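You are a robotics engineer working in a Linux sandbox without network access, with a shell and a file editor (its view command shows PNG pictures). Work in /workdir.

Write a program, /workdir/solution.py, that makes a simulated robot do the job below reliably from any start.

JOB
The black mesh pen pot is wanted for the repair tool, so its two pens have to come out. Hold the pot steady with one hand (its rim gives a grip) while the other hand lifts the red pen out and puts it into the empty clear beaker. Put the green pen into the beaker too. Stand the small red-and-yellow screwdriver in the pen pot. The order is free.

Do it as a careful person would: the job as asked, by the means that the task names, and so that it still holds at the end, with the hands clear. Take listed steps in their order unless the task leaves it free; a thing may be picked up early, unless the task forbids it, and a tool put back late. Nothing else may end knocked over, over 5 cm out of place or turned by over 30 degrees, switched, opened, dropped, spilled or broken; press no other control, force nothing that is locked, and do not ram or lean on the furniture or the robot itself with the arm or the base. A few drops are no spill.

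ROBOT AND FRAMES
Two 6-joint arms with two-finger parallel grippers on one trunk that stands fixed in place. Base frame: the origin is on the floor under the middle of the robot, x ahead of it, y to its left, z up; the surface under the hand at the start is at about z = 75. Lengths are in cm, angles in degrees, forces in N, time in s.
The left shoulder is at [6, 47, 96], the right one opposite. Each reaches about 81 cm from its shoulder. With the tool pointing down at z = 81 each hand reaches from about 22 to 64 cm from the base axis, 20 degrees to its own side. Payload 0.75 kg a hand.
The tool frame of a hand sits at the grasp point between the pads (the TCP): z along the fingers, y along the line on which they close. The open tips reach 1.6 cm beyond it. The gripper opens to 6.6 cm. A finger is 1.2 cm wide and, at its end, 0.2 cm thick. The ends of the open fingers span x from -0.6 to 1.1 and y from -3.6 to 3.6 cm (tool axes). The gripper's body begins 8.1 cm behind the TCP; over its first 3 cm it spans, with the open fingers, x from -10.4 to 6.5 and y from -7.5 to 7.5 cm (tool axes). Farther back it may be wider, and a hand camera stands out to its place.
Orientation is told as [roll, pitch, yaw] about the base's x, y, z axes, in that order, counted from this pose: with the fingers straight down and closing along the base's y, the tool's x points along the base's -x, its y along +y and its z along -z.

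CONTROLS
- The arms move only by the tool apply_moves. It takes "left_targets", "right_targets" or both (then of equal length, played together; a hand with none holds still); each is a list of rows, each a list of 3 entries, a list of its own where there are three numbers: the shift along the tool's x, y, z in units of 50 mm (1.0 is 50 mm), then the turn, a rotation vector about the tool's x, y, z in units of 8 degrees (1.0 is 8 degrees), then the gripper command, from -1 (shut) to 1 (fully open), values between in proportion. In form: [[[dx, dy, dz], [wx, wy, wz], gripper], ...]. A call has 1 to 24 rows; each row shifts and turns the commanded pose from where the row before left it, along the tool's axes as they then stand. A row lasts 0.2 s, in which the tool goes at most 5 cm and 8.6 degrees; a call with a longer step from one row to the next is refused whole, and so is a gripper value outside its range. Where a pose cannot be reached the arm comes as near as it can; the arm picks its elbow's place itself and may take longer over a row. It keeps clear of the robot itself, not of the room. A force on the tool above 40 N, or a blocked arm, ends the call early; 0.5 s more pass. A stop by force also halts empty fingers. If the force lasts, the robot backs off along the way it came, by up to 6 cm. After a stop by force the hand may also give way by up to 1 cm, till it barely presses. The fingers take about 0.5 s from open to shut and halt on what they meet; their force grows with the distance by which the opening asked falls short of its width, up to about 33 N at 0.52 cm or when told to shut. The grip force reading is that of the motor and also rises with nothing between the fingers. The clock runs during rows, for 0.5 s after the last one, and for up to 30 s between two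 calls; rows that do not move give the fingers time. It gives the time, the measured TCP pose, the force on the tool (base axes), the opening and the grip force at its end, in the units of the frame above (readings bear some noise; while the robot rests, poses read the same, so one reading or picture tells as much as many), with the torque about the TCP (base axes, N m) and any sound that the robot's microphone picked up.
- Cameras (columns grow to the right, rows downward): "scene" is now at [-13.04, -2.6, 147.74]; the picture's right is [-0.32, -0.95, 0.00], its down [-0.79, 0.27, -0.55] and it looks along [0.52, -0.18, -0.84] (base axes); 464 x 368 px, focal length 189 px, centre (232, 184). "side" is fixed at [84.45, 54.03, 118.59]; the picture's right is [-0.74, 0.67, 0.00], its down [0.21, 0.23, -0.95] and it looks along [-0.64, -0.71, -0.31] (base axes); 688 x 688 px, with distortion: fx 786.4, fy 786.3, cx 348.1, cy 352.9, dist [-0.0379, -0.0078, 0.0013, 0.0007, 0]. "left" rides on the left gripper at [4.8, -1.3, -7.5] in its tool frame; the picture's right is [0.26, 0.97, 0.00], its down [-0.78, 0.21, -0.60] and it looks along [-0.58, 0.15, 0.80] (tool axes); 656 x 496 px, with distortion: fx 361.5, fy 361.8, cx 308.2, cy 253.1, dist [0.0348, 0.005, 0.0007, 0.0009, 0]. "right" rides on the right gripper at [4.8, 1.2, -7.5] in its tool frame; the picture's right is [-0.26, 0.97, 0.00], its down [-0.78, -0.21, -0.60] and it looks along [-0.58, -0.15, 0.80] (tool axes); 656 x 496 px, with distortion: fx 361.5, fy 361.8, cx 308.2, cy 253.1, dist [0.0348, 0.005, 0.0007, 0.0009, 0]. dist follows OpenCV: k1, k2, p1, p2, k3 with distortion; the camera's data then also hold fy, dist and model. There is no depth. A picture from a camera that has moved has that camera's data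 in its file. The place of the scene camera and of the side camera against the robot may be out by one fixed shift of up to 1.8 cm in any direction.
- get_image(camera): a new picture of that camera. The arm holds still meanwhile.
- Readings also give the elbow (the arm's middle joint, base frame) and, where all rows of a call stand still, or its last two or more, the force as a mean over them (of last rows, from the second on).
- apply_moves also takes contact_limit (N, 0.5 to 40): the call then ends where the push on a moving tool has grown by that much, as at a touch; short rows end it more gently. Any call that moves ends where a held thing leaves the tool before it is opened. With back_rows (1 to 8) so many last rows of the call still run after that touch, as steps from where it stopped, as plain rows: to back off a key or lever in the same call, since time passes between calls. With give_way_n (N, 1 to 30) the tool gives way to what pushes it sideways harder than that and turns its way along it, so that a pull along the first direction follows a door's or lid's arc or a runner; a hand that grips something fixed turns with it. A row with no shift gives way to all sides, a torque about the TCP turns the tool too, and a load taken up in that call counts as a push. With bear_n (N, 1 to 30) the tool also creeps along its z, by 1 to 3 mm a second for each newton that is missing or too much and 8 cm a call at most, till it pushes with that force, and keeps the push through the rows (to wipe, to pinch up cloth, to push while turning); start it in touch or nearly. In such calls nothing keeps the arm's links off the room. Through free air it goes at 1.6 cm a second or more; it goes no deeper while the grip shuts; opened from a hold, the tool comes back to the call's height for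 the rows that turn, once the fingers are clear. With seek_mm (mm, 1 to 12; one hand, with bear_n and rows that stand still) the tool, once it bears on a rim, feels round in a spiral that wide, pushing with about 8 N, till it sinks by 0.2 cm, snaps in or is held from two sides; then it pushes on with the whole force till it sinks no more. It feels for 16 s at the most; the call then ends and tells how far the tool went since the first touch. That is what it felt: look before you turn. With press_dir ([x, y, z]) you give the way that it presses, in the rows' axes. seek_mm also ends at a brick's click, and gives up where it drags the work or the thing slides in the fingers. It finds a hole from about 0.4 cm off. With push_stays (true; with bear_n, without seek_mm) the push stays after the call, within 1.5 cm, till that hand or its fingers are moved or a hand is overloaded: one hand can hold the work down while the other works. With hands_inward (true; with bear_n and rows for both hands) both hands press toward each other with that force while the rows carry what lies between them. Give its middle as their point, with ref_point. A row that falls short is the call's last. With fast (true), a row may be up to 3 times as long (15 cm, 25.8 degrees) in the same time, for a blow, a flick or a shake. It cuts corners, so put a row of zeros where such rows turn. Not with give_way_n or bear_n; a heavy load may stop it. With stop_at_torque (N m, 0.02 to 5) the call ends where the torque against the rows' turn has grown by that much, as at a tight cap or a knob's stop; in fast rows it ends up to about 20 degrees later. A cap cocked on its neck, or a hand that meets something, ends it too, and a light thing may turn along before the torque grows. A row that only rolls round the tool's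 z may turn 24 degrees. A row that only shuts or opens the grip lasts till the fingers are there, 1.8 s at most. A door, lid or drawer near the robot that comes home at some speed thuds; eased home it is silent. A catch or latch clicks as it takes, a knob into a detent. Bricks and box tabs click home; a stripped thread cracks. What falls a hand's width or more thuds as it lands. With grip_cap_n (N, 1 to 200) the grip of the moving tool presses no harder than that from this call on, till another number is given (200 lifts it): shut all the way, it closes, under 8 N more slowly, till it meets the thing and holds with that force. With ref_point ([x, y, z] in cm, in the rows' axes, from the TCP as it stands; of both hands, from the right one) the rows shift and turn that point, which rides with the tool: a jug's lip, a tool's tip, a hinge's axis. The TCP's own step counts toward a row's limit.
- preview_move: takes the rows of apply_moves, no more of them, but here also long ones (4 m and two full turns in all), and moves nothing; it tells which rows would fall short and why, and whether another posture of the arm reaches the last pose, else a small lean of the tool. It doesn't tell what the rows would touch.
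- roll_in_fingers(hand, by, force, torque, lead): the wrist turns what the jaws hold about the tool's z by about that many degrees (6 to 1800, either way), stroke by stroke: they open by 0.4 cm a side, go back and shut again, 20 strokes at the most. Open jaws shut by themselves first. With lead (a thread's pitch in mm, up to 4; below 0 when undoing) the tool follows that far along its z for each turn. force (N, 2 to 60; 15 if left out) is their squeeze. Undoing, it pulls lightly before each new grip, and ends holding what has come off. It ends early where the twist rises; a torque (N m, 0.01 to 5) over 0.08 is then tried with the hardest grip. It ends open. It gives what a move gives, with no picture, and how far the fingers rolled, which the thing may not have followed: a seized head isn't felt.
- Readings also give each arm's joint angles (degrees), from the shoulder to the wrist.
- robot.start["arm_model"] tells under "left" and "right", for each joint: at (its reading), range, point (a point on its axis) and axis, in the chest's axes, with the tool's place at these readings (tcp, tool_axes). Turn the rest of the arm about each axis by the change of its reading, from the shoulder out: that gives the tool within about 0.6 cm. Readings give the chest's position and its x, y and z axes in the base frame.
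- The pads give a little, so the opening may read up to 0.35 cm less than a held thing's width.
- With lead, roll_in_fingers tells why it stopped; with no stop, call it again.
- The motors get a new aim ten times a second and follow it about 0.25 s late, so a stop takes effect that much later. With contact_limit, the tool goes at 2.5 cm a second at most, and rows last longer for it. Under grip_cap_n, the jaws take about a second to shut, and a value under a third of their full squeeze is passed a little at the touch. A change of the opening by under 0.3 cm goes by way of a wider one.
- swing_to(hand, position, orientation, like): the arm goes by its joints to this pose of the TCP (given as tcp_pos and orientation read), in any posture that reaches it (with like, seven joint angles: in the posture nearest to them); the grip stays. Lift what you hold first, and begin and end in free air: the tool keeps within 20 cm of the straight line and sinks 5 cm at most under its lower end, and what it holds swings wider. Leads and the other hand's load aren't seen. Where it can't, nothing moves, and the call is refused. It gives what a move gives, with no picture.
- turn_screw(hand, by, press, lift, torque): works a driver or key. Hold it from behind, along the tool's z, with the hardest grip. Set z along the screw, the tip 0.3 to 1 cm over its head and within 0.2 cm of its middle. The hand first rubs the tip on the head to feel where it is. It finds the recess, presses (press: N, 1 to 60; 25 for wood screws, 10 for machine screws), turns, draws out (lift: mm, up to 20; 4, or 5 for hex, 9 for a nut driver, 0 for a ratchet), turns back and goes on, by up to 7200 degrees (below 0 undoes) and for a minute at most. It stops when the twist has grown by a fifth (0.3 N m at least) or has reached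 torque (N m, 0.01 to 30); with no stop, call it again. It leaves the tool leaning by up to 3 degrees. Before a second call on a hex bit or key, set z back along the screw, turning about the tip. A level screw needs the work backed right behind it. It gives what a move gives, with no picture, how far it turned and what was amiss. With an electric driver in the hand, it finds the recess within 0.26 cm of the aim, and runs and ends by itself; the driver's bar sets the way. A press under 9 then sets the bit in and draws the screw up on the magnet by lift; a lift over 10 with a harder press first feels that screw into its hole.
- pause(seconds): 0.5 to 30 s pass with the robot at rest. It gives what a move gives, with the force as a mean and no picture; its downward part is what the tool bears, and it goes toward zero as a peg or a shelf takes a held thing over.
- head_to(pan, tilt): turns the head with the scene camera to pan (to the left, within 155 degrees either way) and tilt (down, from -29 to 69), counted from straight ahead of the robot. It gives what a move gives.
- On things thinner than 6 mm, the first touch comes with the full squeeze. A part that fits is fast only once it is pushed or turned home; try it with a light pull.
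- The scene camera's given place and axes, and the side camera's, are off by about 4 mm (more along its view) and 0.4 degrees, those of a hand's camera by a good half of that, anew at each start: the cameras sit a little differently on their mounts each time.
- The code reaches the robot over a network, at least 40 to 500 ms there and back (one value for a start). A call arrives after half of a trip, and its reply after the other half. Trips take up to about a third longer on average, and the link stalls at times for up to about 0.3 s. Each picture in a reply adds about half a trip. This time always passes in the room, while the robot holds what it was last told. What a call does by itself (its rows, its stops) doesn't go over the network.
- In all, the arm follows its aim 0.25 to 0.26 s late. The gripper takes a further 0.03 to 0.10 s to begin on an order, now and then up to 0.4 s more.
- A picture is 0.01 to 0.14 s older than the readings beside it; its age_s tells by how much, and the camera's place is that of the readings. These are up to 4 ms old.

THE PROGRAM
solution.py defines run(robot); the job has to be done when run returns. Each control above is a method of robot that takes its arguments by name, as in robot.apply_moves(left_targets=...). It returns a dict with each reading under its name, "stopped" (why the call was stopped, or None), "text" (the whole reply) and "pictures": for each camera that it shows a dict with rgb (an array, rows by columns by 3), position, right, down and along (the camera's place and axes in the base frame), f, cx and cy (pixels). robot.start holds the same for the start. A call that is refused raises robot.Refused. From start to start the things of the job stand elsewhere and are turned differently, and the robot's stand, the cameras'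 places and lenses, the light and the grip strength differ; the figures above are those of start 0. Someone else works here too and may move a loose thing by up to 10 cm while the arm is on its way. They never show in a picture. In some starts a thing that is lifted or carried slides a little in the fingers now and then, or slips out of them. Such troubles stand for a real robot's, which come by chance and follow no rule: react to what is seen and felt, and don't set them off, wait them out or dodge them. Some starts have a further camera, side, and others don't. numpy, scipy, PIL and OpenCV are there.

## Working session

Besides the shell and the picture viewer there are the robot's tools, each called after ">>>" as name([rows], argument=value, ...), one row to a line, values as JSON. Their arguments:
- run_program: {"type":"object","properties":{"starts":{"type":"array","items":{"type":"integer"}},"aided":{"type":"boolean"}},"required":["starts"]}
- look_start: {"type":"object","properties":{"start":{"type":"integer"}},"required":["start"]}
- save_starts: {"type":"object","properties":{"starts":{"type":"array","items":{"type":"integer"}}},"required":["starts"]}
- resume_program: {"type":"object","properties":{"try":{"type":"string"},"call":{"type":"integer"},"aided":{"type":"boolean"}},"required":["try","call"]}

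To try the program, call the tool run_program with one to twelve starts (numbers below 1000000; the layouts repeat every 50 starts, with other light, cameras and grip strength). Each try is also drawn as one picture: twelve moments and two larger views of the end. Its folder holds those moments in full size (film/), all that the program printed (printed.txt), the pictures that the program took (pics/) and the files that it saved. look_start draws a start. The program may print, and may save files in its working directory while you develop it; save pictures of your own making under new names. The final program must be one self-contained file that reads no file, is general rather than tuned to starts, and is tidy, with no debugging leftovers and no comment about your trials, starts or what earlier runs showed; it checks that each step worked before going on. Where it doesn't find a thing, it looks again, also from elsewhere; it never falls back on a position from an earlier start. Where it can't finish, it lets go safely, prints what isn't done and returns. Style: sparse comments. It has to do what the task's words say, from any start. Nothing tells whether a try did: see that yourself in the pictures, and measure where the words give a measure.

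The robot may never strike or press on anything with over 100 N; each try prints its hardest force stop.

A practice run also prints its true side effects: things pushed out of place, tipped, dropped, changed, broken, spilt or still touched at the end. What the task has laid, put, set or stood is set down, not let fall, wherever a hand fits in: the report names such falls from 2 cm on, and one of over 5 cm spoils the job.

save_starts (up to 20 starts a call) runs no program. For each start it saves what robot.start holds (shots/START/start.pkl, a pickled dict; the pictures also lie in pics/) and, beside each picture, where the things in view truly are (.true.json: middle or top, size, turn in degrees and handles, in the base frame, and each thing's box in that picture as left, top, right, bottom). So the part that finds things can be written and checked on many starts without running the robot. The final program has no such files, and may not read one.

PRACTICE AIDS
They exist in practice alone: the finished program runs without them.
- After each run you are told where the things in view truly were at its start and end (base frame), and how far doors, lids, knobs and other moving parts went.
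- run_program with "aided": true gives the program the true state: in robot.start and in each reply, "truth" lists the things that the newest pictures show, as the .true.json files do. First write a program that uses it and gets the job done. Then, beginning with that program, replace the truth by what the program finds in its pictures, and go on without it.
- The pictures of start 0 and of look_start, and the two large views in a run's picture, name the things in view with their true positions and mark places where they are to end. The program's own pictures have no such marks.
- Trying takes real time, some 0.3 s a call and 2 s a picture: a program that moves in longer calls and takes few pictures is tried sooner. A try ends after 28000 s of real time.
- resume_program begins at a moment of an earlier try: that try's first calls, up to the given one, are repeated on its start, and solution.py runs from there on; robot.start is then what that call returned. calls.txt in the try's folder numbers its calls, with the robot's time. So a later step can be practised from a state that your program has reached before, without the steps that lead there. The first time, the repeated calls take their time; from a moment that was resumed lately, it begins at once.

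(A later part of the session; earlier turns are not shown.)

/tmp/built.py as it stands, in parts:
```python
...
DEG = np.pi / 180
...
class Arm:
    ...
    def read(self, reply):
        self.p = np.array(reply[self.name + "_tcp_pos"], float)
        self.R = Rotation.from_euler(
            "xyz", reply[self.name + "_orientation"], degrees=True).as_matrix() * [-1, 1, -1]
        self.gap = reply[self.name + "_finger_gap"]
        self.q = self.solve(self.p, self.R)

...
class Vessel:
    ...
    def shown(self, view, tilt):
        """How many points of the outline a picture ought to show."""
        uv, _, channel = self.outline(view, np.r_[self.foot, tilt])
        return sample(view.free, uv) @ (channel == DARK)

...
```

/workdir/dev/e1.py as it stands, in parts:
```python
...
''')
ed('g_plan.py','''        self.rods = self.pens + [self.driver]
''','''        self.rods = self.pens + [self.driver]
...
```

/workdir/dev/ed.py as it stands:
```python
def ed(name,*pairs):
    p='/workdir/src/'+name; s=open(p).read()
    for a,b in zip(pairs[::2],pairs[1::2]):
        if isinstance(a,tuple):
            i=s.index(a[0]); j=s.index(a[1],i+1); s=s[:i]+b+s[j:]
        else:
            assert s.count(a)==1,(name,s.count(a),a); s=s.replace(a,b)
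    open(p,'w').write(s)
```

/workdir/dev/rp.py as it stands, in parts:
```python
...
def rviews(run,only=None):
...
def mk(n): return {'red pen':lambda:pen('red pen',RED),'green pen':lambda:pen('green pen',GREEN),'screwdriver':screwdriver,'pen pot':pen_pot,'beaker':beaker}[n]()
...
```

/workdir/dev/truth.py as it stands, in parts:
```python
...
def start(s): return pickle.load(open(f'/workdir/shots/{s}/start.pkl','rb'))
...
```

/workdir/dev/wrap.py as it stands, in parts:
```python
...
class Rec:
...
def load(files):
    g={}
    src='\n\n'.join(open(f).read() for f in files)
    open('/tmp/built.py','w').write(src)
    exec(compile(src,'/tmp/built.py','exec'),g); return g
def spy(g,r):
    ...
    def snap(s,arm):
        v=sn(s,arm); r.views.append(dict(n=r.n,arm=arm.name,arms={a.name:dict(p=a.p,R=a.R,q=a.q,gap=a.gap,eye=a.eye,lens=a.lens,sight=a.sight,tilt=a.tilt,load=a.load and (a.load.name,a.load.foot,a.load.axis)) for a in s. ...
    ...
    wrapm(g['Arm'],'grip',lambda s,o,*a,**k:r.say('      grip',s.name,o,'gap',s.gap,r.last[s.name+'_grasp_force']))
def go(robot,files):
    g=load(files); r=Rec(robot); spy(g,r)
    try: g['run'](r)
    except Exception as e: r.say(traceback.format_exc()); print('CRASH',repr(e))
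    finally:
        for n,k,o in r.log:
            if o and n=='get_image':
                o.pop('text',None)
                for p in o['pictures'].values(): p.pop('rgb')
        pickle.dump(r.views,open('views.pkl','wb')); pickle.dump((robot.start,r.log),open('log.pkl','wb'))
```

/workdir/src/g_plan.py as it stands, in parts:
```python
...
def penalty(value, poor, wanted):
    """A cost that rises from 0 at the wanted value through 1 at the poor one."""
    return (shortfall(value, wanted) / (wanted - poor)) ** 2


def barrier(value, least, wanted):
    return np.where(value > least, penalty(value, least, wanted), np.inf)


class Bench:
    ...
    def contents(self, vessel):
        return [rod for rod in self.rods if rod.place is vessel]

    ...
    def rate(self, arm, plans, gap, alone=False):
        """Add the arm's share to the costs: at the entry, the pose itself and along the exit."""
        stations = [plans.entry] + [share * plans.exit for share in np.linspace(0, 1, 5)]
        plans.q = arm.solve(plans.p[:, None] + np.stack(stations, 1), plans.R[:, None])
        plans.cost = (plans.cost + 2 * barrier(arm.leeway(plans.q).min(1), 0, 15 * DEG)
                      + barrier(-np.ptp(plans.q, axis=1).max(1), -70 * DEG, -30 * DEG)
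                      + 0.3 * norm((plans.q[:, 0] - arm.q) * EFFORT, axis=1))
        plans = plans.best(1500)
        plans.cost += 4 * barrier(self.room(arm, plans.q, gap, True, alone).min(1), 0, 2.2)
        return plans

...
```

```bash
cd /workdir/dev; cat sol_dev.py; python - <<'E'
from ed import ed
ed('g_plan.py','''                      + barrier(-np.ptp(plans.q, axis=1).max(1), -70 * DEG, -30 * DEG)
''','''                      + 4 * penalty(plans.q[:, :2, 2].min(1) - arm.crook, 22 * DEG, 36 * DEG)
                      + barrier(-np.ptp(plans.q, axis=1).max(1), -70 * DEG, -30 * DEG)
''')
s=open('wrap.py').read()
s=s.replace("def go(robot,files):\n    g=load(files); r=Rec(robot); spy(g,r)","""def disturb(g,r):
    J=g['Job']; done=set(); rng=np.random.default_rng(int(1e4*abs(r.start['left_tcp_pos'][2]+r.start['right_tcp_pos'][0])))
    def shift(s,th):
        for _ in range(99):
            d=g['heading'](rng.uniform(0,6.3))*rng.uniform(3,9.5)
            if th is s.driver or (22<th.foot[0]+d[0]<38 and all(np.linalg.norm(th.foot+d-v.foot)>10 for v in s.vessels if v is not th)): break
        for x in [th]+s.contents(th): x.foot=x.foot+d
        g['print']('SHIFT',th.name,d[:2].round(1))
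    ins=J.inspect
    def inspect(s,arm,*a,**k):
        if getattr(s,'fake',0): s.fake=0; return s.snap(arm)
        return ins(s,arm,*a,**k)
    J.inspect=inspect
    def hook(n,which):
        f=getattr(J,n)
        def w(s,*a):
            th=which(s,*a)
            if th and (n,th.name) not in done: done.add((n,th.name)); shift(s,th); s.fake=th is not s.driver
            try: return f(s,*a)
            finally: s.fake=0
        setattr(J,n,w)
    hook('hold_pot',lambda s:s.pot); hook('stand',lambda s,a:s.goals[a.load]); hook('take',lambda s,a,rods:rods[0] is s.driver and s.driver)
def go(robot,files,shaken=False):
    g=load(files); r=Rec(robot); spy(g,r)
    if shaken: disturb(g,r)""")
open('wrap.py','w').write(s)
E
```

```text
import sys,glob; sys.path.insert(0,'/workdir/dev')
import wrap
def run(robot):
    wrap.go(robot,sorted(glob.glob('/workdir/src/*.py')))
```

```bash
cd /workdir; sed 's/py.)))/py'"'"')),True)/' dev/sol_dev.py > solution.py; cat solution.py
```

```text
import sys,glob; sys.path.insert(0,'/workdir/dev')
import wrap
def run(robot):
    wrap.go(robot,sorted(glob.glob('/workdir/src/*.py')),True)
```

>>> run_program(starts=[24,26,27], aided=true)

```text
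start 24: the program ran to its end; ended at 991 s after 383 calls; force stops 0; side effects: none; picture: runs/028_start24/film.png
truly, at the start (base frame, cm): pen pot middle [24.6, -8.4, 79.9], turned -53.0 degrees; pen middle [24.4, -9.5, 81.4], turned -52.0 degrees; beaker top [30.4, 9.6, 75.4], turned 48.0 degrees; pen middle [25.8, -8.4, 81.4], turned -56.0 degrees; red screwdriver middle [58.1, -12.2, 75.7], turned -151.0 degrees; pen pot top [24.6, -8.4, 75.4], turned -53.0 degrees; lab beaker middle [30.3, 9.5, 79.7], turned 48.0 degrees; thumb stick middle [47.6, -2.0, 78.2], turned to -0.0 degrees (shut 0.0, open 20.0); ribbon cable middle [50.4, -4.3, 77.7], turned to 0.1 degrees (shut 0.0, open 50.0); worn battery pack middle [46.8, -4.4, 75.3], turned -34.0 degrees; thumb stick middle [53.7, 1.1, 78.3], turned to -0.0 degrees (shut 0.0, open 20.0); ribbon loop middle [52.1, -5.3, 78.1], turned to -0.0 degrees (shut 0.0, open 50.0); opened gamepad middle [51.6, -1.7, 76.6], turned -90.0 degrees; flex contact pad middle [54.6, -7.7, 78.3], turned to 1.5 degrees (shut 0.0, open 50.0); pair of tweezers middle [48.2, -19.9, 75.5], turned -134.0 degrees; tweezer leg middle [47.8, -21.1, 75.5], turned to -0.0 degrees (shut 0.0, open 4.0)
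truly, at the end (base frame, cm): pen pot middle [25.0, -8.3, 79.9], turned -48.0 degrees; pen middle [34.3, 11.2, 75.6], turned -92.0 degrees; beaker top [30.3, 9.7, 75.4], turned 47.0 degrees; pen middle [29.8, 9.0, 81.5], turned -137.0 degrees; red screwdriver middle [25.7, -8.1, 79.9], turned -138.0 degrees; pen pot top [25.0, -8.3, 75.4], turned -48.0 degrees; cordless soldering iron middle [47.8, 41.7, 76.2], turned -90.0 degrees; swivel cap middle [23.2, -10.4, 84.7], turned to 2.0 degrees (shut 0.0, open 360.0); tweezer leg middle [47.8, -21.1, 75.5], turned to -0.0 degrees (shut 0.0, open 4.0); pair of tweezers middle [48.2, -19.9, 75.5], turned -134.0 degrees; soldering tray middle [51.5, 41.0, 75.7], turned -90.0 degrees; green circuit board middle [54.2, 36.0, 75.6], turned -90.0 degrees; inner frame middle [54.3, -19.3, 75.7], turned -123.0 degrees; lab beaker middle [30.2, 9.5, 79.7], turned 47.0 degrees; red circuit board middle [46.5, -57.0, 75.3], turned -90.0 degrees
truly, parts that move: thumb stick turns from 0 (shut) to 20 (open) degrees: -0 at the start, -0 to -0 on the way, -0 at the end; ribbon cable turns from 0 (shut) to 50 (open) degrees: 0.1 at the start, 0.1 to 0.1 on the way, 0.1 at the end; thumb stick turns from 0 (shut) to 20 (open) degrees: -0 at the start, -0 to -0 on the way, -0 at the end; ribbon loop turns from 0 (shut) to 50 (open) degrees: -0 at the start, -0 to -0 on the way, -0 at the end; flex contact pad turns from 0 (shut) to 50 (open) degrees: 1.5 at the start, 1.5 to 1.5 on the way, 1.5 at the end; tweezer leg turns from 0 (shut) to 4 (open) degrees: -0 at the start, -0 to -0 on the way, -0 at the end; flex tail turns from 0 (shut) to 50 (open) degrees: -0 at the start, -0 to -0 on the way, -0 at the end; swivel cap turns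 from 0 (shut) to 360 (open) degrees: -0 at the start, -0 to 2 on the way, 2 at the end
12 SHIFT pen pot [ 2.  -4.4]
17 Setback: the pot's rim is not in sight.
28 Setback: the pot has moved.
62 SHIFT beaker [6.4 5.6]
170 Setback: something is under the right hand.
174 Setback: the red pen is not where it was.
216 Setback: the red pen was not found.
237 Setback: the red pen is not where it was.
257 Setback: the red pen is not where it was.
278 Setback: the red pen is not where it was.
300 Setback: the red pen is not where it was.
304 SHIFT screwdriver [ 4.6 -6.5]
307 Setback: the screwdriver is not where it was.
338 Setback: something is under the right hand.
353 SHIFT pen pot [ 2.6 -3.6]
358 Setback: the pen pot is not under the hand.
363 Setback: the pen pot is not under the hand.
383 Not done: the red pen is not in the beaker.

start 26: the program ran to its end; ended at 935 s after 424 calls; force stops 0; side effects: none; picture: runs/028_start26/film.png
truly, at the start (base frame, cm): pen pot middle [32.1, -13.9, 79.9], turned 97.0 degrees; pen middle [32.9, -13.1, 81.4], turned 97.0 degrees; beaker top [33.7, 20.0, 75.4], turned 120.0 degrees; pen middle [31.0, -13.3, 81.4], turned 94.0 degrees; red screwdriver middle [53.1, -12.2, 75.7], turned -151.0 degrees; pen pot top [32.1, -13.9, 75.4], turned 97.0 degrees; thumb stick middle [42.6, -2.0, 78.2], turned to -0.0 degrees (shut 0.0, open 20.0); lab beaker middle [33.8, 19.8, 79.7], turned 120.0 degrees; thumb stick middle [48.7, 1.1, 78.3], turned to -0.0 degrees (shut 0.0, open 20.0); ribbon cable middle [45.4, -4.3, 77.7], turned to 0.1 degrees (shut 0.0, open 50.0); opened gamepad middle [46.6, -1.6, 76.6], turned -90.0 degrees; ribbon loop middle [47.1, -5.3, 78.1], turned to -0.0 degrees (shut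 0.0, open 50.0); worn battery pack middle [41.8, -4.4, 75.3], turned -34.0 degrees; flex tail middle [52.3, -2.4, 78.4], turned to -0.0 degrees (shut 0.0, open 50.0); flex contact pad middle [49.6, -7.6, 78.3], turned to 1.5 degrees (shut 0.0, open 50.0); key board middle [50.6, -4.1, 77.2], turned -90.0 degrees
truly, at the end (base frame, cm): pen pot middle [31.8, -13.5, 79.9], turned 102.0 degrees; pen middle [32.8, 15.0, 75.6], turned -39.0 degrees; beaker top [34.3, 19.7, 75.4], turned 122.0 degrees; pen middle [33.5, 18.4, 81.9], turned -123.0 degrees; red screwdriver middle [31.0, -13.4, 80.3], turned 158.0 degrees; pen pot top [31.8, -13.5, 75.4], turned 102.0 degrees; swivel cap middle [28.6, -12.3, 85.6], turned to -0.5 degrees (shut 0.0, open 360.0); iron's power key middle [42.8, 41.6, 77.2], slid to -0.0 (shut 0.0, open 0.2); lab beaker middle [34.4, 19.6, 79.7], turned 122.0 degrees; cordless soldering iron middle [42.8, 41.7, 76.2], turned -90.0 degrees; soldering tray middle [46.5, 41.0, 75.7], turned -90.0 degrees; green circuit board middle [49.2, 36.0, 75.6], turned -90.0 degrees; tweezer leg middle [42.8, -21.1, 75.5], turned to -0.0 degrees (shut 0.0, open 4.0); pair of tweezers middle [43.2, -19.9, 75.5], turned -134.0 degrees; inner frame middle [49.3, -19.3, 75.7], turned -123.0 degrees; test key middle [58.7, -47.4, 76.8], slid to -0.0 (shut 0.0, open 0.2)
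truly, parts that move: thumb stick turns from 0 (shut) to 20 (open) degrees: -0 at the start, -0 to -0 on the way, -0 at the end; thumb stick turns from 0 (shut) to 20 (open) degrees: -0 at the start, -0 to -0 on the way, -0 at the end; ribbon cable turns from 0 (shut) to 50 (open) degrees: 0.1 at the start, 0.1 to 0.1 on the way, 0.1 at the end; ribbon loop turns from 0 (shut) to 50 (open) degrees: -0 at the start, -0 to -0 on the way, -0 at the end; flex tail turns from 0 (shut) to 50 (open) degrees: -0 at the start, -0 to -0 on the way, -0 at the end; flex contact pad turns from 0 (shut) to 50 (open) degrees: 1.5 at the start, 1.5 to 1.5 on the way, 1.5 at the end; tweezer leg turns from 0 (shut) to 4 (open) degrees: -0 at the start, -0 to -0 on the way, -0 at the end; iron's power key slides from 0 (shut) to 2 (open) mm: -0 at the start, -0 to -0 on the way, -0 at the end
16 SHIFT pen pot [-1.6 -2.7]
20 Setback: the pot's rim is not in sight.
61 SHIFT beaker [-4.4  0.9]
90 Setback: the green pen is not where it was.
114 Setback: the red pen is not where it was.
155 Setback: the red pen was not found.
175 Setback: the red pen is not where it was.
195 Setback: the red pen is not where it was.
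240 Setback: the red pen was not found.
262 Setback: the red pen is not where it was.
304 Setback: the red pen was not found.
377 SHIFT screwdriver [-0.8  4.5]
379 Setback: the target has moved.
396 SHIFT pen pot [-4.1  2. ]
405 Setback: the target has moved.
424 Not done: the red pen is not in the beaker.

start 27: the program ran to its end; ended at 464 s after 182 calls; force stops 0; side effects: none; picture: runs/028_start27/film.png
truly, at the start (base frame, cm): pen pot middle [31.4, -13.5, 79.9], turned 102.0 degrees; pen middle [32.1, -12.6, 81.4], turned 102.0 degrees; beaker top [31.2, 17.2, 75.4], turned -23.0 degrees; pen middle [30.3, -13.0, 81.4], turned 99.0 degrees; red screwdriver middle [53.1, -17.2, 75.7], turned -151.0 degrees; pen pot top [31.4, -13.5, 75.4], turned 102.0 degrees; lab beaker middle [31.0, 17.3, 79.7], turned -23.0 degrees; pair of tweezers middle [43.2, -24.9, 75.5], turned -134.0 degrees; tweezer leg middle [42.8, -26.1, 75.5], turned to -0.0 degrees (shut 0.0, open 4.0); thumb stick middle [42.6, -7.0, 78.2], turned to -0.0 degrees (shut 0.0, open 20.0); inner frame middle [49.3, -24.3, 75.7], turned -123.0 degrees; swivel cap middle [47.9, -20.1, 75.8], turned to -0.0 degrees (shut 0.0, open 360.0); thumb stick middle [48.7, -3.9, 78.3], turned to -0.0 degrees (shut 0.0, open 20.0); flex contact pad middle [49.6, -12.6, 78.3], turned to 1.5 degrees (shut 0.0, open 50.0); ribbon loop middle [47.1, -10.3, 78.1], turned to -0.0 degrees (shut 0.0, open 50.0); ribbon cable middle [45.4, -9.3, 77.7], turned to 0.1 degrees (shut 0.0, open 50.0)
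truly, at the end (base frame, cm): pen pot middle [32.6, -15.4, 79.9], turned 107.0 degrees; pen middle [31.5, 15.1, 82.4], turned -90.0 degrees; beaker top [31.2, 17.2, 75.4], turned -23.0 degrees; pen middle [32.3, 17.1, 81.6], turned -4.0 degrees; red screwdriver middle [33.1, -15.8, 79.8], turned 141.0 degrees; pen pot top [32.6, -15.4, 75.4], turned 107.0 degrees; iron's power key middle [42.8, 36.6, 77.2], slid to -0.0 (shut 0.0, open 0.2); swivel cap middle [30.5, -13.6, 84.7], turned to 11.9 degrees (shut 0.0, open 360.0); cordless soldering iron middle [42.8, 36.7, 76.2], turned -90.0 degrees; tweezer leg middle [42.8, -26.1, 75.5], turned to -0.0 degrees (shut 0.0, open 4.0); pair of tweezers middle [43.2, -24.9, 75.5], turned -134.0 degrees; soldering tray middle [46.5, 36.0, 75.7], turned -90.0 degrees; lab beaker middle [31.0, 17.3, 79.7], turned -23.0 degrees; green circuit board middle [49.2, 31.0, 75.6], turned -90.0 degrees; inner frame middle [49.3, -24.3, 75.7], turned -123.0 degrees; kitchen scale tare button middle [42.4, 56.5, 76.9], slid to -0.0 (shut 0.0, open 0.2)
truly, parts that move: tweezer leg turns from 0 (shut) to 4 (open) degrees: -0 at the start, -0 to -0 on the way, -0 at the end; thumb stick turns from 0 (shut) to 20 (open) degrees: -0 at the start, -0 to -0 on the way, -0 at the end; swivel cap turns from 0 (shut) to 360 (open) degrees: -0 at the start, -0.3 to 11.9 on the way, 11.9 at the end; thumb stick turns from 0 (shut) to 20 (open) degrees: -0 at the start, -0 to -0 on the way, -0 at the end; flex contact pad turns from 0 (shut) to 50 (open) degrees: 1.5 at the start, 1.5 to 1.6 on the way, 1.6 at the end; ribbon loop turns from 0 (shut) to 50 (open) degrees: -0 at the start, -0 to -0 on the way, -0 at the end; ribbon cable turns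 from 0 (shut) to 50 (open) degrees: 0.1 at the start, 0.1 to 0.1 on the way, 0.1 at the end; flex tail turns from 0 (shut) to 50 (open) degrees: -0 at the start, -0 to -0 on the way, -0 at the end
16 SHIFT pen pot [-7.6 -4.3]
20 Setback: the pot's rim is not in sight.
27 Setback: the pot has moved.
61 SHIFT beaker [ 2.1 -4.3]
120 SHIFT screwdriver [3.7 3.4]
122 Setback: the screwdriver is not where it was.
159 SHIFT pen pot [-2.7 -5.2]
164 Setback: the pen pot is not under the hand.
182 Done: both pens are in the beaker and the screwdriver stands in the pen pot.
```

```bash
cd /workdir; for s in 24 26 27; do echo == $s; awk '$1>=61 && $1<=76' runs/028_start$s/trace.txt | cut -c1-130 | grep -v "^[0-9]* *grip" | head -26; done; cat src/e_vessel.py
```

```text
== 24
61       glide right [ 29.51 -12.13  98.79] err [-0.06  0.04 -0.04] F [0.4, 2.5, -10.0] gap 0.75
62     held red pen cover 114 s 11.5 pv 32
62     held green pen cover 0 s 14.5 pv 45
62 PRINT SHIFT beaker [6.4 5.6]
62 stand right
63     held red pen cover 107 s 11.5 pv 26
64     held red pen cover 102 s 11.5 pv 26
65 close_in right cost 1.4 
66     held red pen cover 93 s 11.4 pv 28
66     beaker  q [0.12] [37.19 16.91 75.  ] d [0.47 0.79 0.26] tilt [-0.   7.7  0.2]
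67       glide right [36.84 11.33 98.7 ] err [ 0.02 -0.01 -0.06] F [-15.8, -24.1, -5.2] gap 0.75
68     held red pen cover 92 s 11.3 pv 29
68     beaker  q [0.07] [37.   16.69 74.91] d [0.29 0.57 0.17] tilt [ 1.2  6.8 -0.1]
69       glide right [36.8  11.67 98.75] err [-0.05  0.03 -0.01] F [-8.3, -14.3, -1.3] gap 0.75
70     held red pen cover 93 s 11.3 pv 29
70     beaker  q [0.18] [37.16 17.04 75.  ] d [0.45 0.93 0.26] tilt [-0.4  7.7  0. ]
71       glide right [36.74 11.7  98.73] err [ 0.02  0.1  -0.23] F [10.3, 14.4, -1.9] gap 0.75
72       glide right [36.15 13.39 90.18] err [ 0.2  -0.06  0.44] F [2.1, 1.3, 5.7] gap 0.75
73       glide right [36.15 13.39 90.18] err [ 0.03 -0.14 -0.17] F [-13.9, -23.5, -0.8] gap 0.75
74       glide right [36.15 13.39 90.18] err [-0.06  0.1  -0.02] F [-7.8, -13.3, 2.2] gap 0.75
75       glide right [36.06 13.61 89.43] err [-0.03 -0.19 -0.5 ] F [-14.5, -21.9, -0.5] gap 0.75
76       glide right [36.02 13.73 88.7 ] err [-0.06  0.15  0.46] F [-12.3, -21.1, 1.8] gap 0.75
== 26
61     held red pen cover 94 s 12.2 pv 27
61     held green pen cover 6 s 13.1 pv 46
61 PRINT SHIFT beaker [-4.4  0.9]
61 stand left
62     held red pen cover 94 s 12.2 pv 26
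63     held red pen cover 92 s 12.2 pv 26
64 close_in left cost 0.7 
65     held red pen cover 96 s 12.2 pv 27
65     beaker  q [0.26] [28.38 21.21 74.97] d [-1.   -0.07  0.25] tilt [-1.9 -4.2 -1.3]
66       glide left [30.59 18.06 99.83] err [ 0.08  0.13 -0.13] F [-14.2, 14.1, -5.6] gap 0.8
67     held red pen cover 96 s 12.2 pv 27
67     beaker  q [0.17] [28.45 21.78 74.85] d [-0.93  0.5   0.13] tilt [-4.1 -3.8 -1. ]
68       glide left [30.59 18.06 99.83] err [-0.1  -0.05  0.02] F [-1.3, 1.4, -9.2] gap 0.8
69       glide left [30.83 18.95 91.32] err [ 0.03 -0.18  0.07] F [2.8, -3.1, 5.2] gap 0.8
70       glide left [30.83 18.95 91.32] err [-0.05  0.12 -0.08] F [0.6, -1.1, 3.1] gap 0.8
71       glide left [30.81 19.12 90.51] err [ 0.08 -0.06  0.05] F [1.7, -2.3, 5.8] gap 0.8
72       glide left [30.85 19.16 89.79] err [ 0.05 -0.06 -0.05] F [1.7, -3.0, 5.2] gap 0.8
73       glide left [30.88 19.21 89.06] err [-0.03  0.04  0.1 ] F [2.5, -2.6, 5.3] gap 0.8
74       glide left [30.91 19.26 88.34] err [-0.02  0.02  0.01] F [3.1, -4.0, 5.6] gap 0.8
76       glide left [32.41 19.15 93.09] err [-0.17  0.09 -0.09] F [-2.0, 1.3, -9.0] gap 1.89
76 look_into left beaker 
== 27
61     held red pen cover 107 s 12.2 pv 19
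61     held green pen cover 0 s 14.6 pv 21
61 PRINT SHIFT beaker [ 2.1 -4.3]
61 stand left
62     held red pen cover 107 s 12.2 pv 19
63     held red pen cover 104 s 12.2 pv 19
64 close_in left cost 0.6 
65     held red pen cover 100 s 12.2 pv 19
65     beaker  q [0.54] [32.7  14.05 75.02] d [-0.78  1.38  0.06] tilt [-6.7 -4.  -1. ]
66       glide left [ 31.94  13.19 100.76] err [ 0.09  0.17 -0.02] F [-13.3, 15.9, -7.1] gap 0.78
67     held red pen cover 107 s 12.2 pv 18
67     beaker  q [0.52] [32.34 14.55 74.94] d [-0.35  0.5  -0.07] tilt [-6.2 -4.  -0.7]
68       glide left [ 31.75  13.66 100.64] err [-0.12 -0.22 -0.  ] F [12.0, -14.7, 2.8] gap 0.78
69     held red pen cover 106 s 12.2 pv 18
69     beaker  q [0.41] [32.16 14.85 74.92] d [-0.19  0.3  -0.05] tilt [-5.2 -3.5 -0.6]
70       glide left [ 31.75  13.66 100.64] err [ 0.03  0.05 -0.02] F [14.7, -17.5, 3.2] gap 0.78
71       glide left [31.55 13.36 92.15] err [0.1  0.12 0.03] F [3.3, -1.9, 5.8] gap 0.78
72       glide left [31.61 13.42 91.42] err [ 0.03  0.07 -0.01] F [2.9, -2.0, 6.3] gap 0.78
73       glide left [31.56 13.37 90.67] err [-0.03 -0.11  0.  ] F [0.9, -0.2, 5.4] gap 0.78
74       glide left [31.52 13.31 89.91] err [ 0.02 -0.02 -0.01] F [2.0, -3.5, 5.4] gap 0.78
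75       glide left [31.48 13.25 89.15] err [-0.07  0.04 -0.05] F [-0.2, 1.2, 3.4] gap 0.78
class Vessel:
    """A round vessel: its dark rings are (radius, height, half width, half height)."""

    def __init__(self, name, rim, base, bore, wires):
        self.name, self.rim, self.base, self.bore, self.wires = name, rim, base, bore, wires
        self.radius, self.height = rim[0] + rim[2], rim[1] + rim[3]
        self.foot = self.cov = None

    def spheres(self):
        radius = (self.radius - self.bore) / 2
        ring = (self.bore + radius) * heading(np.arange(60) * 6 * DEG)
        return np.c_[self.foot + ring + (self.height - radius) * UP, np.full(60, radius)]

    def outline(self, view, x):
        """Edge pixels for the foot's place x[:3] and the hand's tilt x[3:]."""
        foot, eye = x[:3], view.true_eye(x[3:]) - x[:3]
        radial = heading(np.arange(48) * 7.5 * DEG)
        rings = [(self.rim, 1), (self.rim, -1)] + [(self.base, 1)] * bool(self.base)
        points, inward, hidden = [], [], []
        for ring, side in rings:
            centre = ring[0] * radial + ring[1] * UP
            normal = side * unit(np.cross(centre - eye, np.cross(UP, radial)))
            thickness = norm([ring[2] * dot(normal, radial), ring[3] * normal[:, 2]], 1.3, axis=0)
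            points.append(centre + normal * thickness[:, None])
            inward.append(-normal)
            hidden.append(np.zeros(len(radial), bool))
            if self.base:
                radius, height, a, b = self.base if ring is self.rim else self.rim
                ray = (points[-1] - eye) / np.minimum(points[-1] - eye, -0.1)[:, 2:]
                beyond = norm((eye + ray * (height - eye[2]))[:, :2], axis=1) - radius
                band = a + b * norm(ray[:, :2], axis=1)
                hidden[-1] = (beyond if ring is self.rim else abs(beyond)) < band
        uv, normal = drawn(view, foot + np.vstack(points), np.vstack(inward), x[3:])
        return uv, normal, np.where(np.concatenate(hidden), HIDDEN, DARK)

    def shown(self, view, tilt):
        """How many points of the outline a picture ought to show."""
        uv, _, channel = self.outline(view, np.r_[self.foot, tilt])
        return sample(view.free, uv) @ (channel == DARK)

    def fit(self, view, prior, cov, guesses=None):
        """The best fit in a picture: parameters, covariance and how much of it was seen."""
        def outline(x):
            return self.outline(view, x)

        def mouth(x):
            return view.pixels(x[:3] + self.height * UP, x[3:])

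        if guesses is None:
            guesses = np.vstack([prior, RNG.multivariate_normal(prior, cov, 40)])
        scale = view.scale(np.median(guesses, axis=0)[:3] + self.height * UP)
        reach, grain = int(np.clip(2.5 * scale, 20, 36)), np.clip(scale / 18, 0.6, 1.5)
        slope = view.slopes(1.5 * grain, self.wires * scale)[DARK]
        field = np.moveaxis(slope, -1, 0) * view.free / (norm(slope, axis=-1) + 0.03)
        field = np.pad(field, [(0, 0), (reach, reach), (reach, reach)])
        stiffness, starts = np.linalg.inv(cov), []
        for x in guesses:
            uv, normal, channel = outline(x)
            shift, score = best_shift(field, uv[channel == DARK], normal[channel == DARK], reach)
            J = np.stack([(mouth(x + 1e-4 * e) - mouth(x)) / 1e-4 for e in np.eye(6)], 1)
            x = x + cov @ J.T @ np.linalg.solve(J @ cov @ J.T + 0.01 * np.eye(2), shift)
            starts.append((score - 0.3 * (x - prior) @ stiffness @ (x - prior), x))
        starts = [x for _, x in sorted(starts, key=lambda start: -start[0])[:10]]
        slopes = view.slopes(1, self.wires * scale)
        fits = [fit_outline(outline, slopes, view.free, x, prior, cov,
                            grain * np.array([7, 5, 3.5, 2.5, 2.5])) for x in starts + [prior]]
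        x, cov, matched, visible = max(
            fits, key=lambda f: f[2] - 0.5 * (f[0] - prior) @ stiffness @ (f[0] - prior))
        return x, cov, matched / max(visible, 50)


def pen_pot():
    return Vessel("pen pot", (3.85, 9.45, 0.14, 0.35), (3.88, 0.53, 0.12, 0.53), 3.63, WIRE)


def beaker():
    return Vessel("beaker", (3.45, 9.35, 0.09, 0.14), None, 3.15, 0)
```

```bash
cd /workdir; cat src/d_view.py
```

```text
# ---------------------------------------------------------------- pictures

HIDDEN, DARK, RED, GREEN, YELLOW = range(-1, 4)
TINT = {DARK: 0.6, RED: 0.45, GREEN: 0.22, YELLOW: 0.45}
WIRE, FLOOR = 0.17, 0.35

# Edges of one finger in the tool frame, y counted from its pad at the tip.
FINGER_EDGES = np.array([
    [[-0.25, 0.016, 1.53], [-1.839, 0.452, -3.0]],
    [[-0.05, 0.002, 1.674], [0.6, 0.002, 1.674]],
    [[0.857, 0.425, 1.3], [1.554, 1.756, -2.0]]])
FINGER_BLADE = np.array(
    [[x, y, 1.67] for x in (-0.2, 0.8) for y in (0, 0.28)]
    + [[x, y, -4.3] for x in (-2.3, 2.05) for y in (0.58, 2.7)]
    + [[x, y, -7.0] for x in (-2.8, 2.0) for y in (0.65, 2.8)])
FINGER_KNUCKLE = np.array([[1.9 + 1.05 * np.cos(a), y, -5.3 + 1.05 * np.sin(a)]
                           for a in np.arange(12) * 30 * DEG for y in (0.6, 2.8)])


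class View:
    """A picture of a hand camera, placed by the arm's readings."""

    def __init__(self, picture, arm, other=None):
        self.picture, self.q, self.R = picture, arm.q, arm.R
        self.axes = np.array([picture["right"], picture["down"], picture["along"]])
        self.p = picture["position"] - arm.R @ arm.lens
        self.eye = self.p + arm.R @ arm.eye
        rgb = picture["rgb"].astype(np.float32)
        rgb *= 130 / max(np.percentile(rgb, 85), 30)
        self.rgb, self.cache = rgb, {}
        r, g, b = np.moveaxis(np.log(cv2.GaussianBlur(rgb, (0, 0), 0.8) + 12), -1, 0)
        self.maps = np.stack([-np.sqrt(rgb.max(-1)) / 4, r - g, g - (r + b) / 2,
                              g - b - (r - g) / 2])
        self.levels = np.float32([-2.3, *np.median(self.maps[1:], axis=(1, 2))])
        hidden = np.zeros(rgb.shape[:2], np.uint8)
        for part in (FINGER_BLADE, FINGER_KNUCKLE):
            for side in (1, -1):
                corners = self.p + ((part + [0, arm.gap / 2, 0]) * [1, side, 1]) @ self.R.T
                cv2.fillConvexPoly(hidden, cv2.convexHull(self.pixels(corners).astype(np.int32)), 1)
        for centre, radius in zip(*other.spheres(other.q)) if other else ():
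            depth = (centre - self.eye) @ self.axes[2]
            if depth > 0.5 * norm(centre - self.eye):
                size = int(picture["f"] * (radius + 0.3) / depth)
                cv2.circle(hidden, self.pixels(centre).astype(int).tolist(), size, 1, -1)
        self.free = 1 - cv2.dilate(hidden, np.ones((9, 9), np.uint8)).astype(np.float32)

    def pixels(self, points, tilt=None):
        """Where points appear when the hand truly is turned by `tilt` from its reading."""
        if tilt is not None:
            points = self.p + (points - self.p) @ rotation(tilt)
        x, y, z = np.moveaxis((points - self.eye) @ self.axes.T, -1, 0)
        z = np.maximum(z, 0.3 * np.hypot(x, y) + 1e-6)
        x, y, pic = x / z, y / z, self.picture
        k1, k2, p1, p2 = pic.get("dist", np.zeros(5))[:4]
        r = np.minimum(x * x + y * y, 1.5)
        gain = 1 + k1 * r + k2 * r * r + 2 * (p1 * y + p2 * x)
        return np.stack([pic["cx"] - 0.5 + pic["f"] * (x * gain + p2 * r),
                         pic["cy"] - 0.5 + pic.get("fy", pic["f"]) * (y * gain + p1 * r)], -1)

    def spots(self, uv, level):
        """Where the pixels' rays meet a level plane."""
        xy = (uv + 0.5 - [self.picture["cx"], self.picture["cy"]]) / self.picture["f"]
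        xy /= 1 + self.picture.get("dist", [0])[0] * dot(xy, xy)[:, None]
        rays = xy @ self.axes[:2] + self.axes[2]
        return self.eye + rays * (level - self.eye[2]) / np.minimum(rays[:, 2:], -1e-3)

    def true_eye(self, tilt):
        return self.p + rotation(tilt) @ (self.eye - self.p)

    def scale(self, point):
        return self.picture["f"] / norm(point - self.eye)

    def tint(self, uv, channel):
        return np.clip(sample(self.maps[channel] - self.levels[channel], uv) / TINT[channel], 0, 1)

    def slopes(self, blur, wires=0):
        """Gradients of the maps; dark lines thinner than `wires` pixels are wiped out first."""
        key = round(blur * 2) / 2, int(wires / 2) * 2 + 1
        if key not in self.cache:
            brush = cv2.getStructuringElement(cv2.MORPH_ELLIPSE, (key[1], key[1]))
            maps = [cv2.morphologyEx(self.maps[DARK], cv2.MORPH_OPEN, brush), *self.maps[1:]]
            self.cache[key] = [np.dstack(np.gradient(cv2.GaussianBlur(m, (0, 0), key[0]))[::-1])
                               * np.float32(np.hypot(key[0], 1)) for m in maps]
        return self.cache[key]


def sample(image, uv):
    flat = uv.reshape(-1, 2).astype(np.float32)
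    sheet = np.resize(flat, (len(flat) // 512 + 1, 512, 2))
    values = cv2.remap(image, sheet, None, cv2.INTER_LINEAR)
    return values.reshape(-1, *image.shape[2:])[:len(flat)].reshape(uv.shape[:-1] + image.shape[2:])


def drawn(view, points, inward, tilt=None):
    uv = view.pixels(points, tilt)
    return uv, unit(view.pixels(points + 0.02 * inward, tilt) - uv)


def fit_outline(outline, slopes, free, x, prior, cov, reaches, noise=3.0):
    """Pull an outline onto the picture's edges.

    outline(x) gives pixels, their inward normals and the map that rises inward at each.
    Returns the parameters, their covariance, and the numbers of matched and visible points.
    """
    stiffness, x = np.linalg.inv(cov), np.array(x, float)
    for reach in reaches:
        uv, normal, channel = outline(x)
        offsets = np.arange(-reach - 0.5, reach + 0.6, 0.25)
        probes = uv[:, None] + offsets[:, None] * normal[:, None]
        rise = np.zeros(probes.shape[:2])
        for c in set(channel) - {HIDDEN}:
            pick = channel == c
            slope = sample(slopes[c], probes[pick])
            across = dot(slope, normal[pick, None, ::-1] * [1, -1])
            rise[pick] = dot(slope, normal[pick, None]) - 0.7 * abs(across)
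        best = np.argmax(rise * np.exp(-0.5 * (offsets / reach) ** 2), axis=1)
        strength = np.clip(rise[np.arange(len(uv)), best] / 0.04 - 0.25, 0, 1)
        edge = uv + offsets[best, None] * normal
        visible = (np.minimum(sample(free, edge), sample(free, uv)) > 0.99) & (channel != HIDDEN)
        J = np.stack([dot(outline(x + 1e-4 * e)[0] - uv, normal) / 1e-4 for e in np.eye(len(x))], 1)
        miss = offsets[best]
        for _ in range(3):
            weight = visible * strength / (1 + (2.5 * miss / reach) ** 2) / noise ** 2
            H = J.T @ (J * weight[:, None]) + stiffness
            step = np.linalg.solve(H, J.T @ (weight * offsets[best]) + stiffness @ (prior - x))
            miss = offsets[best] - J @ step
        x += step
    matched = visible * strength * (abs(miss) < 0.6 * reaches[-1])
    return x, np.linalg.inv(H), matched.sum(), visible.sum()


def best_shift(field, uv, normal, reach):
    """The best shift of an outline over a gradient field padded by `reach`, and its score."""
    size = 2 * reach + 1
    score = np.zeros((size, size), np.float32)
    for (u, v), (a, b) in zip(np.round(uv).astype(int).tolist(), normal.tolist()):
        if 0 <= u <= field.shape[2] - size and 0 <= v <= field.shape[1] - size:
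            score += a * field[0, v:v + size, u:u + size] + b * field[1, v:v + size, u:u + size]
    _, top, _, place = cv2.minMaxLoc(score)
    return np.array(place) - reach, top


def calibrate(arm, picture):
    """Find where the camera sits on the hand from the outline of the open fingers."""
    arm.eye = arm.lens = arm.R.T @ (picture["position"] - arm.p)
    view = View(picture, arm)
    arm.sight = view.axes @ arm.R
    points, inward = [], []
    for side in (1, -1):
        for (a, b), count in zip(FINGER_EDGES, (24, 8, 20)):
            points.append((np.linspace(a, b, count) + [0, arm.gap / 2, 0]) * [1, side, 1])
            normal = unit(np.cross((b - a) * [1, side, 1], points[-1] - arm.eye))
            core = [0.2, side * (arm.gap / 2 + 0.7), 0] - points[-1]
            inward.append(normal * np.sign(dot(normal, core))[:, None])
    points, inward = np.vstack(points), np.vstack(inward) @ arm.R.T

    def outline(shift):
        uv, normal = drawn(view, arm.p + (points - shift[..., None, :]) @ arm.R.T, inward)
        return uv, normal, np.full(len(points), DARK)

    def silhouette(shift, width):
        uv, normal, _ = outline(shift)
        return np.mean(sample(light, uv - width * normal) - sample(light, uv + width * normal), axis=-1)

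    light = np.clip(cv2.GaussianBlur(view.rgb.max(-1), (0, 0), 1.2) / 25 - 1.3, 0, 1)
    shift = np.zeros(3)
    for spread, width in ((0.3, 9), (0.12, 5), (0.04, 3)):
        shifts = shift + RNG.normal(0, spread, (2500, 3))
        shift = shifts[np.argmax(silhouette(shifts, width) + silhouette(shifts, width / 2))]
    shift = fit_outline(outline, view.slopes(1), np.ones_like(view.free), shift,
                        np.zeros(3), np.eye(3) * 0.25 ** 2, (4, 2.5, 2.5), 2.0)[0]
    arm.eye = arm.lens + shift
    return silhouette(shift, 3)
```

```bash
cd /workdir/dev; cat > tsh.py <<'E'
from rp import *
rows=[]
for run in sorted(sum([glob.glob('/workdir/runs/%s_start*'%a) for a in sys.argv[2:]],[])):
    for v in rviews(run,lambda r:any(f[0] in('pen pot','beaker') and f[3]<0.6 for f in r['fits'][:1])):
        f=v.rec['fits'][0]; ve=mk(f[0]); ve.foot=f[1][:3]; n=ve.shown(v,f[1][3:]); m=f[3]*max(n,50)
        rows.append((run[14:],v.n,f[0][0],bool(v.arm.load),round(norm(v.eye-ve.foot-9.5*UP)),round(n),round(m),round(m/max(n,1),2)))
pickle.dump(rows,open('/tmp/rows%s.pkl'%sys.argv[1],'wb'))
E
(python tsh.py a 022 023 024 026 & python tsh.py b 025 027 028; wait); python - <<'E'
import pickle,numpy as np
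R=pickle.load(open('/tmp/rowsa.pkl','rb'))+pickle.load(open('/tmp/rowsb.pkl','rb'))
print(len(R))
for ld in (True,False):
  for k in 'bp':
    a=[r for r in R if r[2]==k and r[3]==ld and r[4]<30 and not r[0].startswith('028')]
    print(k,ld,len(a),'shown',np.percentile([r[5] for r in a],[0,10,25,50,90]) if a else '')
    print('  ',' '.join('%s/%d:%d/%d'%(r[0].replace('_start','_'),r[1],r[6],r[5]) for r in a if r[7]<.7 or r[5]<20))
print(' '.join('%s/%d%s:%d/%d'%(r[0].replace('_start','_'),r[1],r[2],r[6],r[5]) for r in R if r[0].startswith('028') and r[3]))
E
```

```text
175
b True 58 shown [ 0.   22.   26.25 32.   61.1 ]
   023_33/56:16/18 023_33/86:6/8 023_36/77:5/34 023_36/111:49/91 023_36/115:17/27 023_38/55:23/42 023_39/55:8/43 023_39/98:17/33 023_39/100:20/34 024_17/69:16/29 024_20/74:23/44 024_20/114:11/28 024_25/72:15/27 024_25/146:1/7 024_32/59:14/30 024_34/51:0/0 024_37/54:9/26 024_37/58:22/37 024_72/124:25/37 024_88/54:14/29 024_88/108:11/22 026_84/131:56/96 026_84/133:12/36 025_122/51:16/24 025_14/52:12/28 025_15/47:11/22 025_15/49:10/21 025_73/63:22/36 025_78/65:51/92 025_78/128:48/80 025_84/122:53/96 027_12/63:20/33 027_12/96:31/53 027_16/50:22/36 027_19/50:6/28 027_21/51:45/81 027_21/53:9/36
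p True 33 shown [ 0.   0.   0.   0.  99.2]
   022_13/186:0/0 023_0/146:29/100 023_0/148:40/95 023_0/152:0/0 023_0/154:0/0 023_1/212:61/110 023_1/214:0/0 023_36/158:53/102 023_36/160:0/0 023_38/385:0/0 024_17/197:0/0 024_25/192:0/0 024_32/137:0/0 024_34/108:43/89 024_34/112:0/0 024_37/149:0/0 024_37/151:0/0 024_88/152:0/0 026_84/209:55/96 026_84/211:0/0 025_8/133:39/91 025_8/137:0/0 025_84/372:60/109 025_84/374:0/0 025_9/142:0/0 027_11/126:51/88 027_11/128:0/0 027_12/138:51/94 027_12/140:0/0 027_18/127:0/0 027_19/128:0/0 027_21/155:0/0
b False 8 shown [82.  91.8 96.  96.  96. ]
   023_0/121:49/82 023_1/112:46/96 024_17/88:55/96 025_84/142:48/96 025_84/156:56/96 025_84/220:55/96 025_84/264:53/96 027_16/60:56/96
p False 16 shown [ 22.    55.5   72.75  84.   116.  ]
   023_0/36:39/69 023_23/42:14/22 023_36/20:70/118 023_36/22:29/45 023_38/35:44/74 023_38/76:60/114 023_38/78:34/66 023_38/84:42/74 024_37/16:72/122 024_37/18:53/91 024_37/20:54/96 024_88/73:64/109 026_84/148:50/86 025_73/103:53/90 025_84/84:45/82 025_84/101:43/76
028_24/66b:6/36 028_24/68b:4/34 028_24/70b:9/40 028_24/358p:17/59 028_24/361p:43/84 028_24/363p:28/62 028_24/366p:50/92 028_24/368p:26/48 028_26/65b:13/36 028_26/67b:8/35 028_26/358b:56/94 028_26/360b:0/0 028_27/65b:27/48 028_27/67b:26/44 028_27/69b:20/38 028_27/102b:25/42 028_27/164p:7/58 028_27/167p:45/85 028_27/169p:9/48
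```

```bash
cd /workdir; awk '$1>=78 && $1<=240' runs/028_start24/trace.txt | grep -v -E "glide|grip|heave|held|green|track|  (beaker|pen pot) " | cut -c1-110 | head -90
```

```text
80 look_into right beaker 
85     red pen q 0.04 [32.77  9.77 75.8 ] [-0.23  0.37  0.9 ]
88     red pen q 0.01 [31.64  8.28 75.05] [-0.4   0.15  0.9 ]
91     red pen q 0.0 [30.99 11.58 74.52] [-0.24  0.09  0.97]
91 look_into right pen pot 
93     red pen q 0.0 [25.2  -6.55 75.13] [-0.33 -0.21  0.92]
95     red pen q 0.01 [26.26 -8.99 74.78] [-0.22 -0.15  0.96]
97     red pen q 0.02 [21.43 -6.52 74.32] [ 0.31 -0.38  0.87]
98 close_in right cost 1.7 s 12.1 pivot 10 
115 stand right
120 close_in right cost 0.8 
131 release_pot
134 look_into left beaker 
136 find_rod  red pen
137 look_into right pen pot 
139     red pen q 0.0 [24.12 -6.41 75.17] [0.06 0.15 0.99]
141     red pen q 0.0 [24.85 -5.23 75.75] [ 0.29 -0.23  0.93]
143     red pen q 0.01 [24.93 -6.11 75.88] [-0.19  0.22  0.96]
144 look_into left beaker 
146     red pen q 0.01 [32.9  10.15 74.88] [-0.42 -0.21  0.88]
148     red pen q 0.03 [27.33  9.54 74.94] [ 0.07 -0.14  0.99]
150     red pen q 0.01 [31.27 10.19 75.09] [-0.19 -0.28  0.94]
152     red pen q 0.54 [35.21 18.88 75.19] [-0.07 -1.    0.02]
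154     red pen q 0.8 [34.65 18.66 74.65] [-0.05 -1.    0.03]
155 pick right red pen cost 5.7 s 11.7 pivot 49
156 sink_onto right cost 5.7 s 11.7 pivot 49 
157     red pen q 0.98 [33.62 18.41 75.04] [ 0.03 -1.    0.  ]
159     red pen q 0.85 [33.66 18.26 74.88] [ 0.02 -1.    0.  ]
161     red pen q 0.81 [33.66 18.17 74.96] [ 0.02 -1.    0.  ]
163     red pen q 0.98 [33.34 18.35 74.7 ] [ 0.02 -1.    0.01]
165     red pen q 0.98 [33.36 18.41 74.79] [ 0.02 -1.    0.  ]
170 PRINT Setback: something is under the right hand.
171 pick right red pen cost 5.5 s 10.5 pivot -57
173 sink_onto right cost 5.5 s 10.5 pivot -57 
174     red pen q 0.31 [33.69 17.99 75.37] [ 0.03 -1.   -0.  ]
174 PRINT Setback: the red pen is not where it was.
174 find_rod  red pen
174 look_into right pen pot 
176     red pen q 0.0 [20.93 -7.89 75.23] [0.09 0.08 0.99]
178     red pen q 0.0 [27.86 -7.44 75.53] [-0.02 -0.03  1.  ]
180     red pen q 0.01 [22.16 -8.79 75.34] [ 0.09 -0.07  0.99]
181 look_into left beaker 
183     red pen q 0.01 [30.93  7.34 74.93] [-0.25  0.06  0.97]
185     red pen q 0.01 [30.41 12.62 74.87] [-0.18 -0.45  0.87]
187     red pen q 0.01 [32.35 10.16 75.19] [-0.32 -0.27  0.91]
189     red pen q 0.24 [34.73 18.88 75.39] [ 0.   -1.    0.01]
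191     red pen q 0.53 [35.09 18.83 75.15] [-0.04 -1.    0.02]
193     red pen q 0.49 [34.97 18.65 75.2 ] [-0.05 -1.    0.02]
195     red pen q 0.52 [35.2  18.94 75.13] [-0.06 -1.    0.02]
197     red pen q 0.22 [49.42 35.75 75.48] [-0.12  0.99 -0.01]
199     red pen q 0.1 [44.67 29.57 75.42] [0.1 1.  0. ]
201     red pen q 0.21 [66.68 33.43 75.44] [-1.    0.02 -0.  ]
204     red pen q 0.1 [ 44.66 -22.08  75.42] [0.93 0.36 0.  ]
206     red pen q 0.31 [ 57.32 -33.26  75.42] [-0.18  0.98  0.  ]
208     red pen q 0.36 [ 66.06 -18.96  75.6 ] [-0.99 -0.13 -0.  ]
210     red pen q 0.38 [ 73.13 -33.88  75.49] [-0.14  0.99  0.01]
212     red pen q 0.13 [ 52.5  -28.42  75.43] [ 0.22 -0.97  0.  ]
214     red pen q 0.28 [ 57.34 -46.81  75.29] [1.   0.07 0.  ]
216     red pen q 0.25 [ 55.97 -38.14  75.4 ] [-0.11  0.99  0.01]
216 PRINT Setback: the red pen was not found.
216 find_rod  red pen
216 look_into right pen pot 
218     red pen q 0.0 [23.87 -9.13 75.16] [0.1  0.42 0.9 ]
220     red pen q 0.0 [25.05 -8.25 75.59] [-0.14 -0.18  0.97]
222     red pen q 0.01 [27.45 -6.8  75.88] [-0.16  0.26  0.95]
223 look_into left beaker 
225     red pen q 0.02 [32.08  8.03 75.01] [-0.37 -0.01  0.93]
227     red pen q 0.01 [28.74  8.13 74.9 ] [-0.01 -0.03  1.  ]
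229     red pen q 0.06 [28.73  7.54 75.3 ] [0.07 0.01 1.  ]
231     red pen q 0.65 [34.29 18.74 75.45] [-0.09 -1.   -0.01]
233     red pen q 0.82 [33.81 17.28 74.81] [-0.09 -1.   -0.01]
235 pick right red pen cost 6.2 s 10.4 pivot -62
236 sink_onto right cost 6.2 s 10.4 pivot -62 
237     red pen q 0.24 [34.06 19.22 75.18] [-0.02 -1.    0.  ]
237 PRINT Setback: the red pen is not where it was.
237 find_rod  red pen
237 look_into right pen pot 
239     red pen q 0.0 [26.99 -6.18 75.46] [0.04 0.05 1.  ]
```

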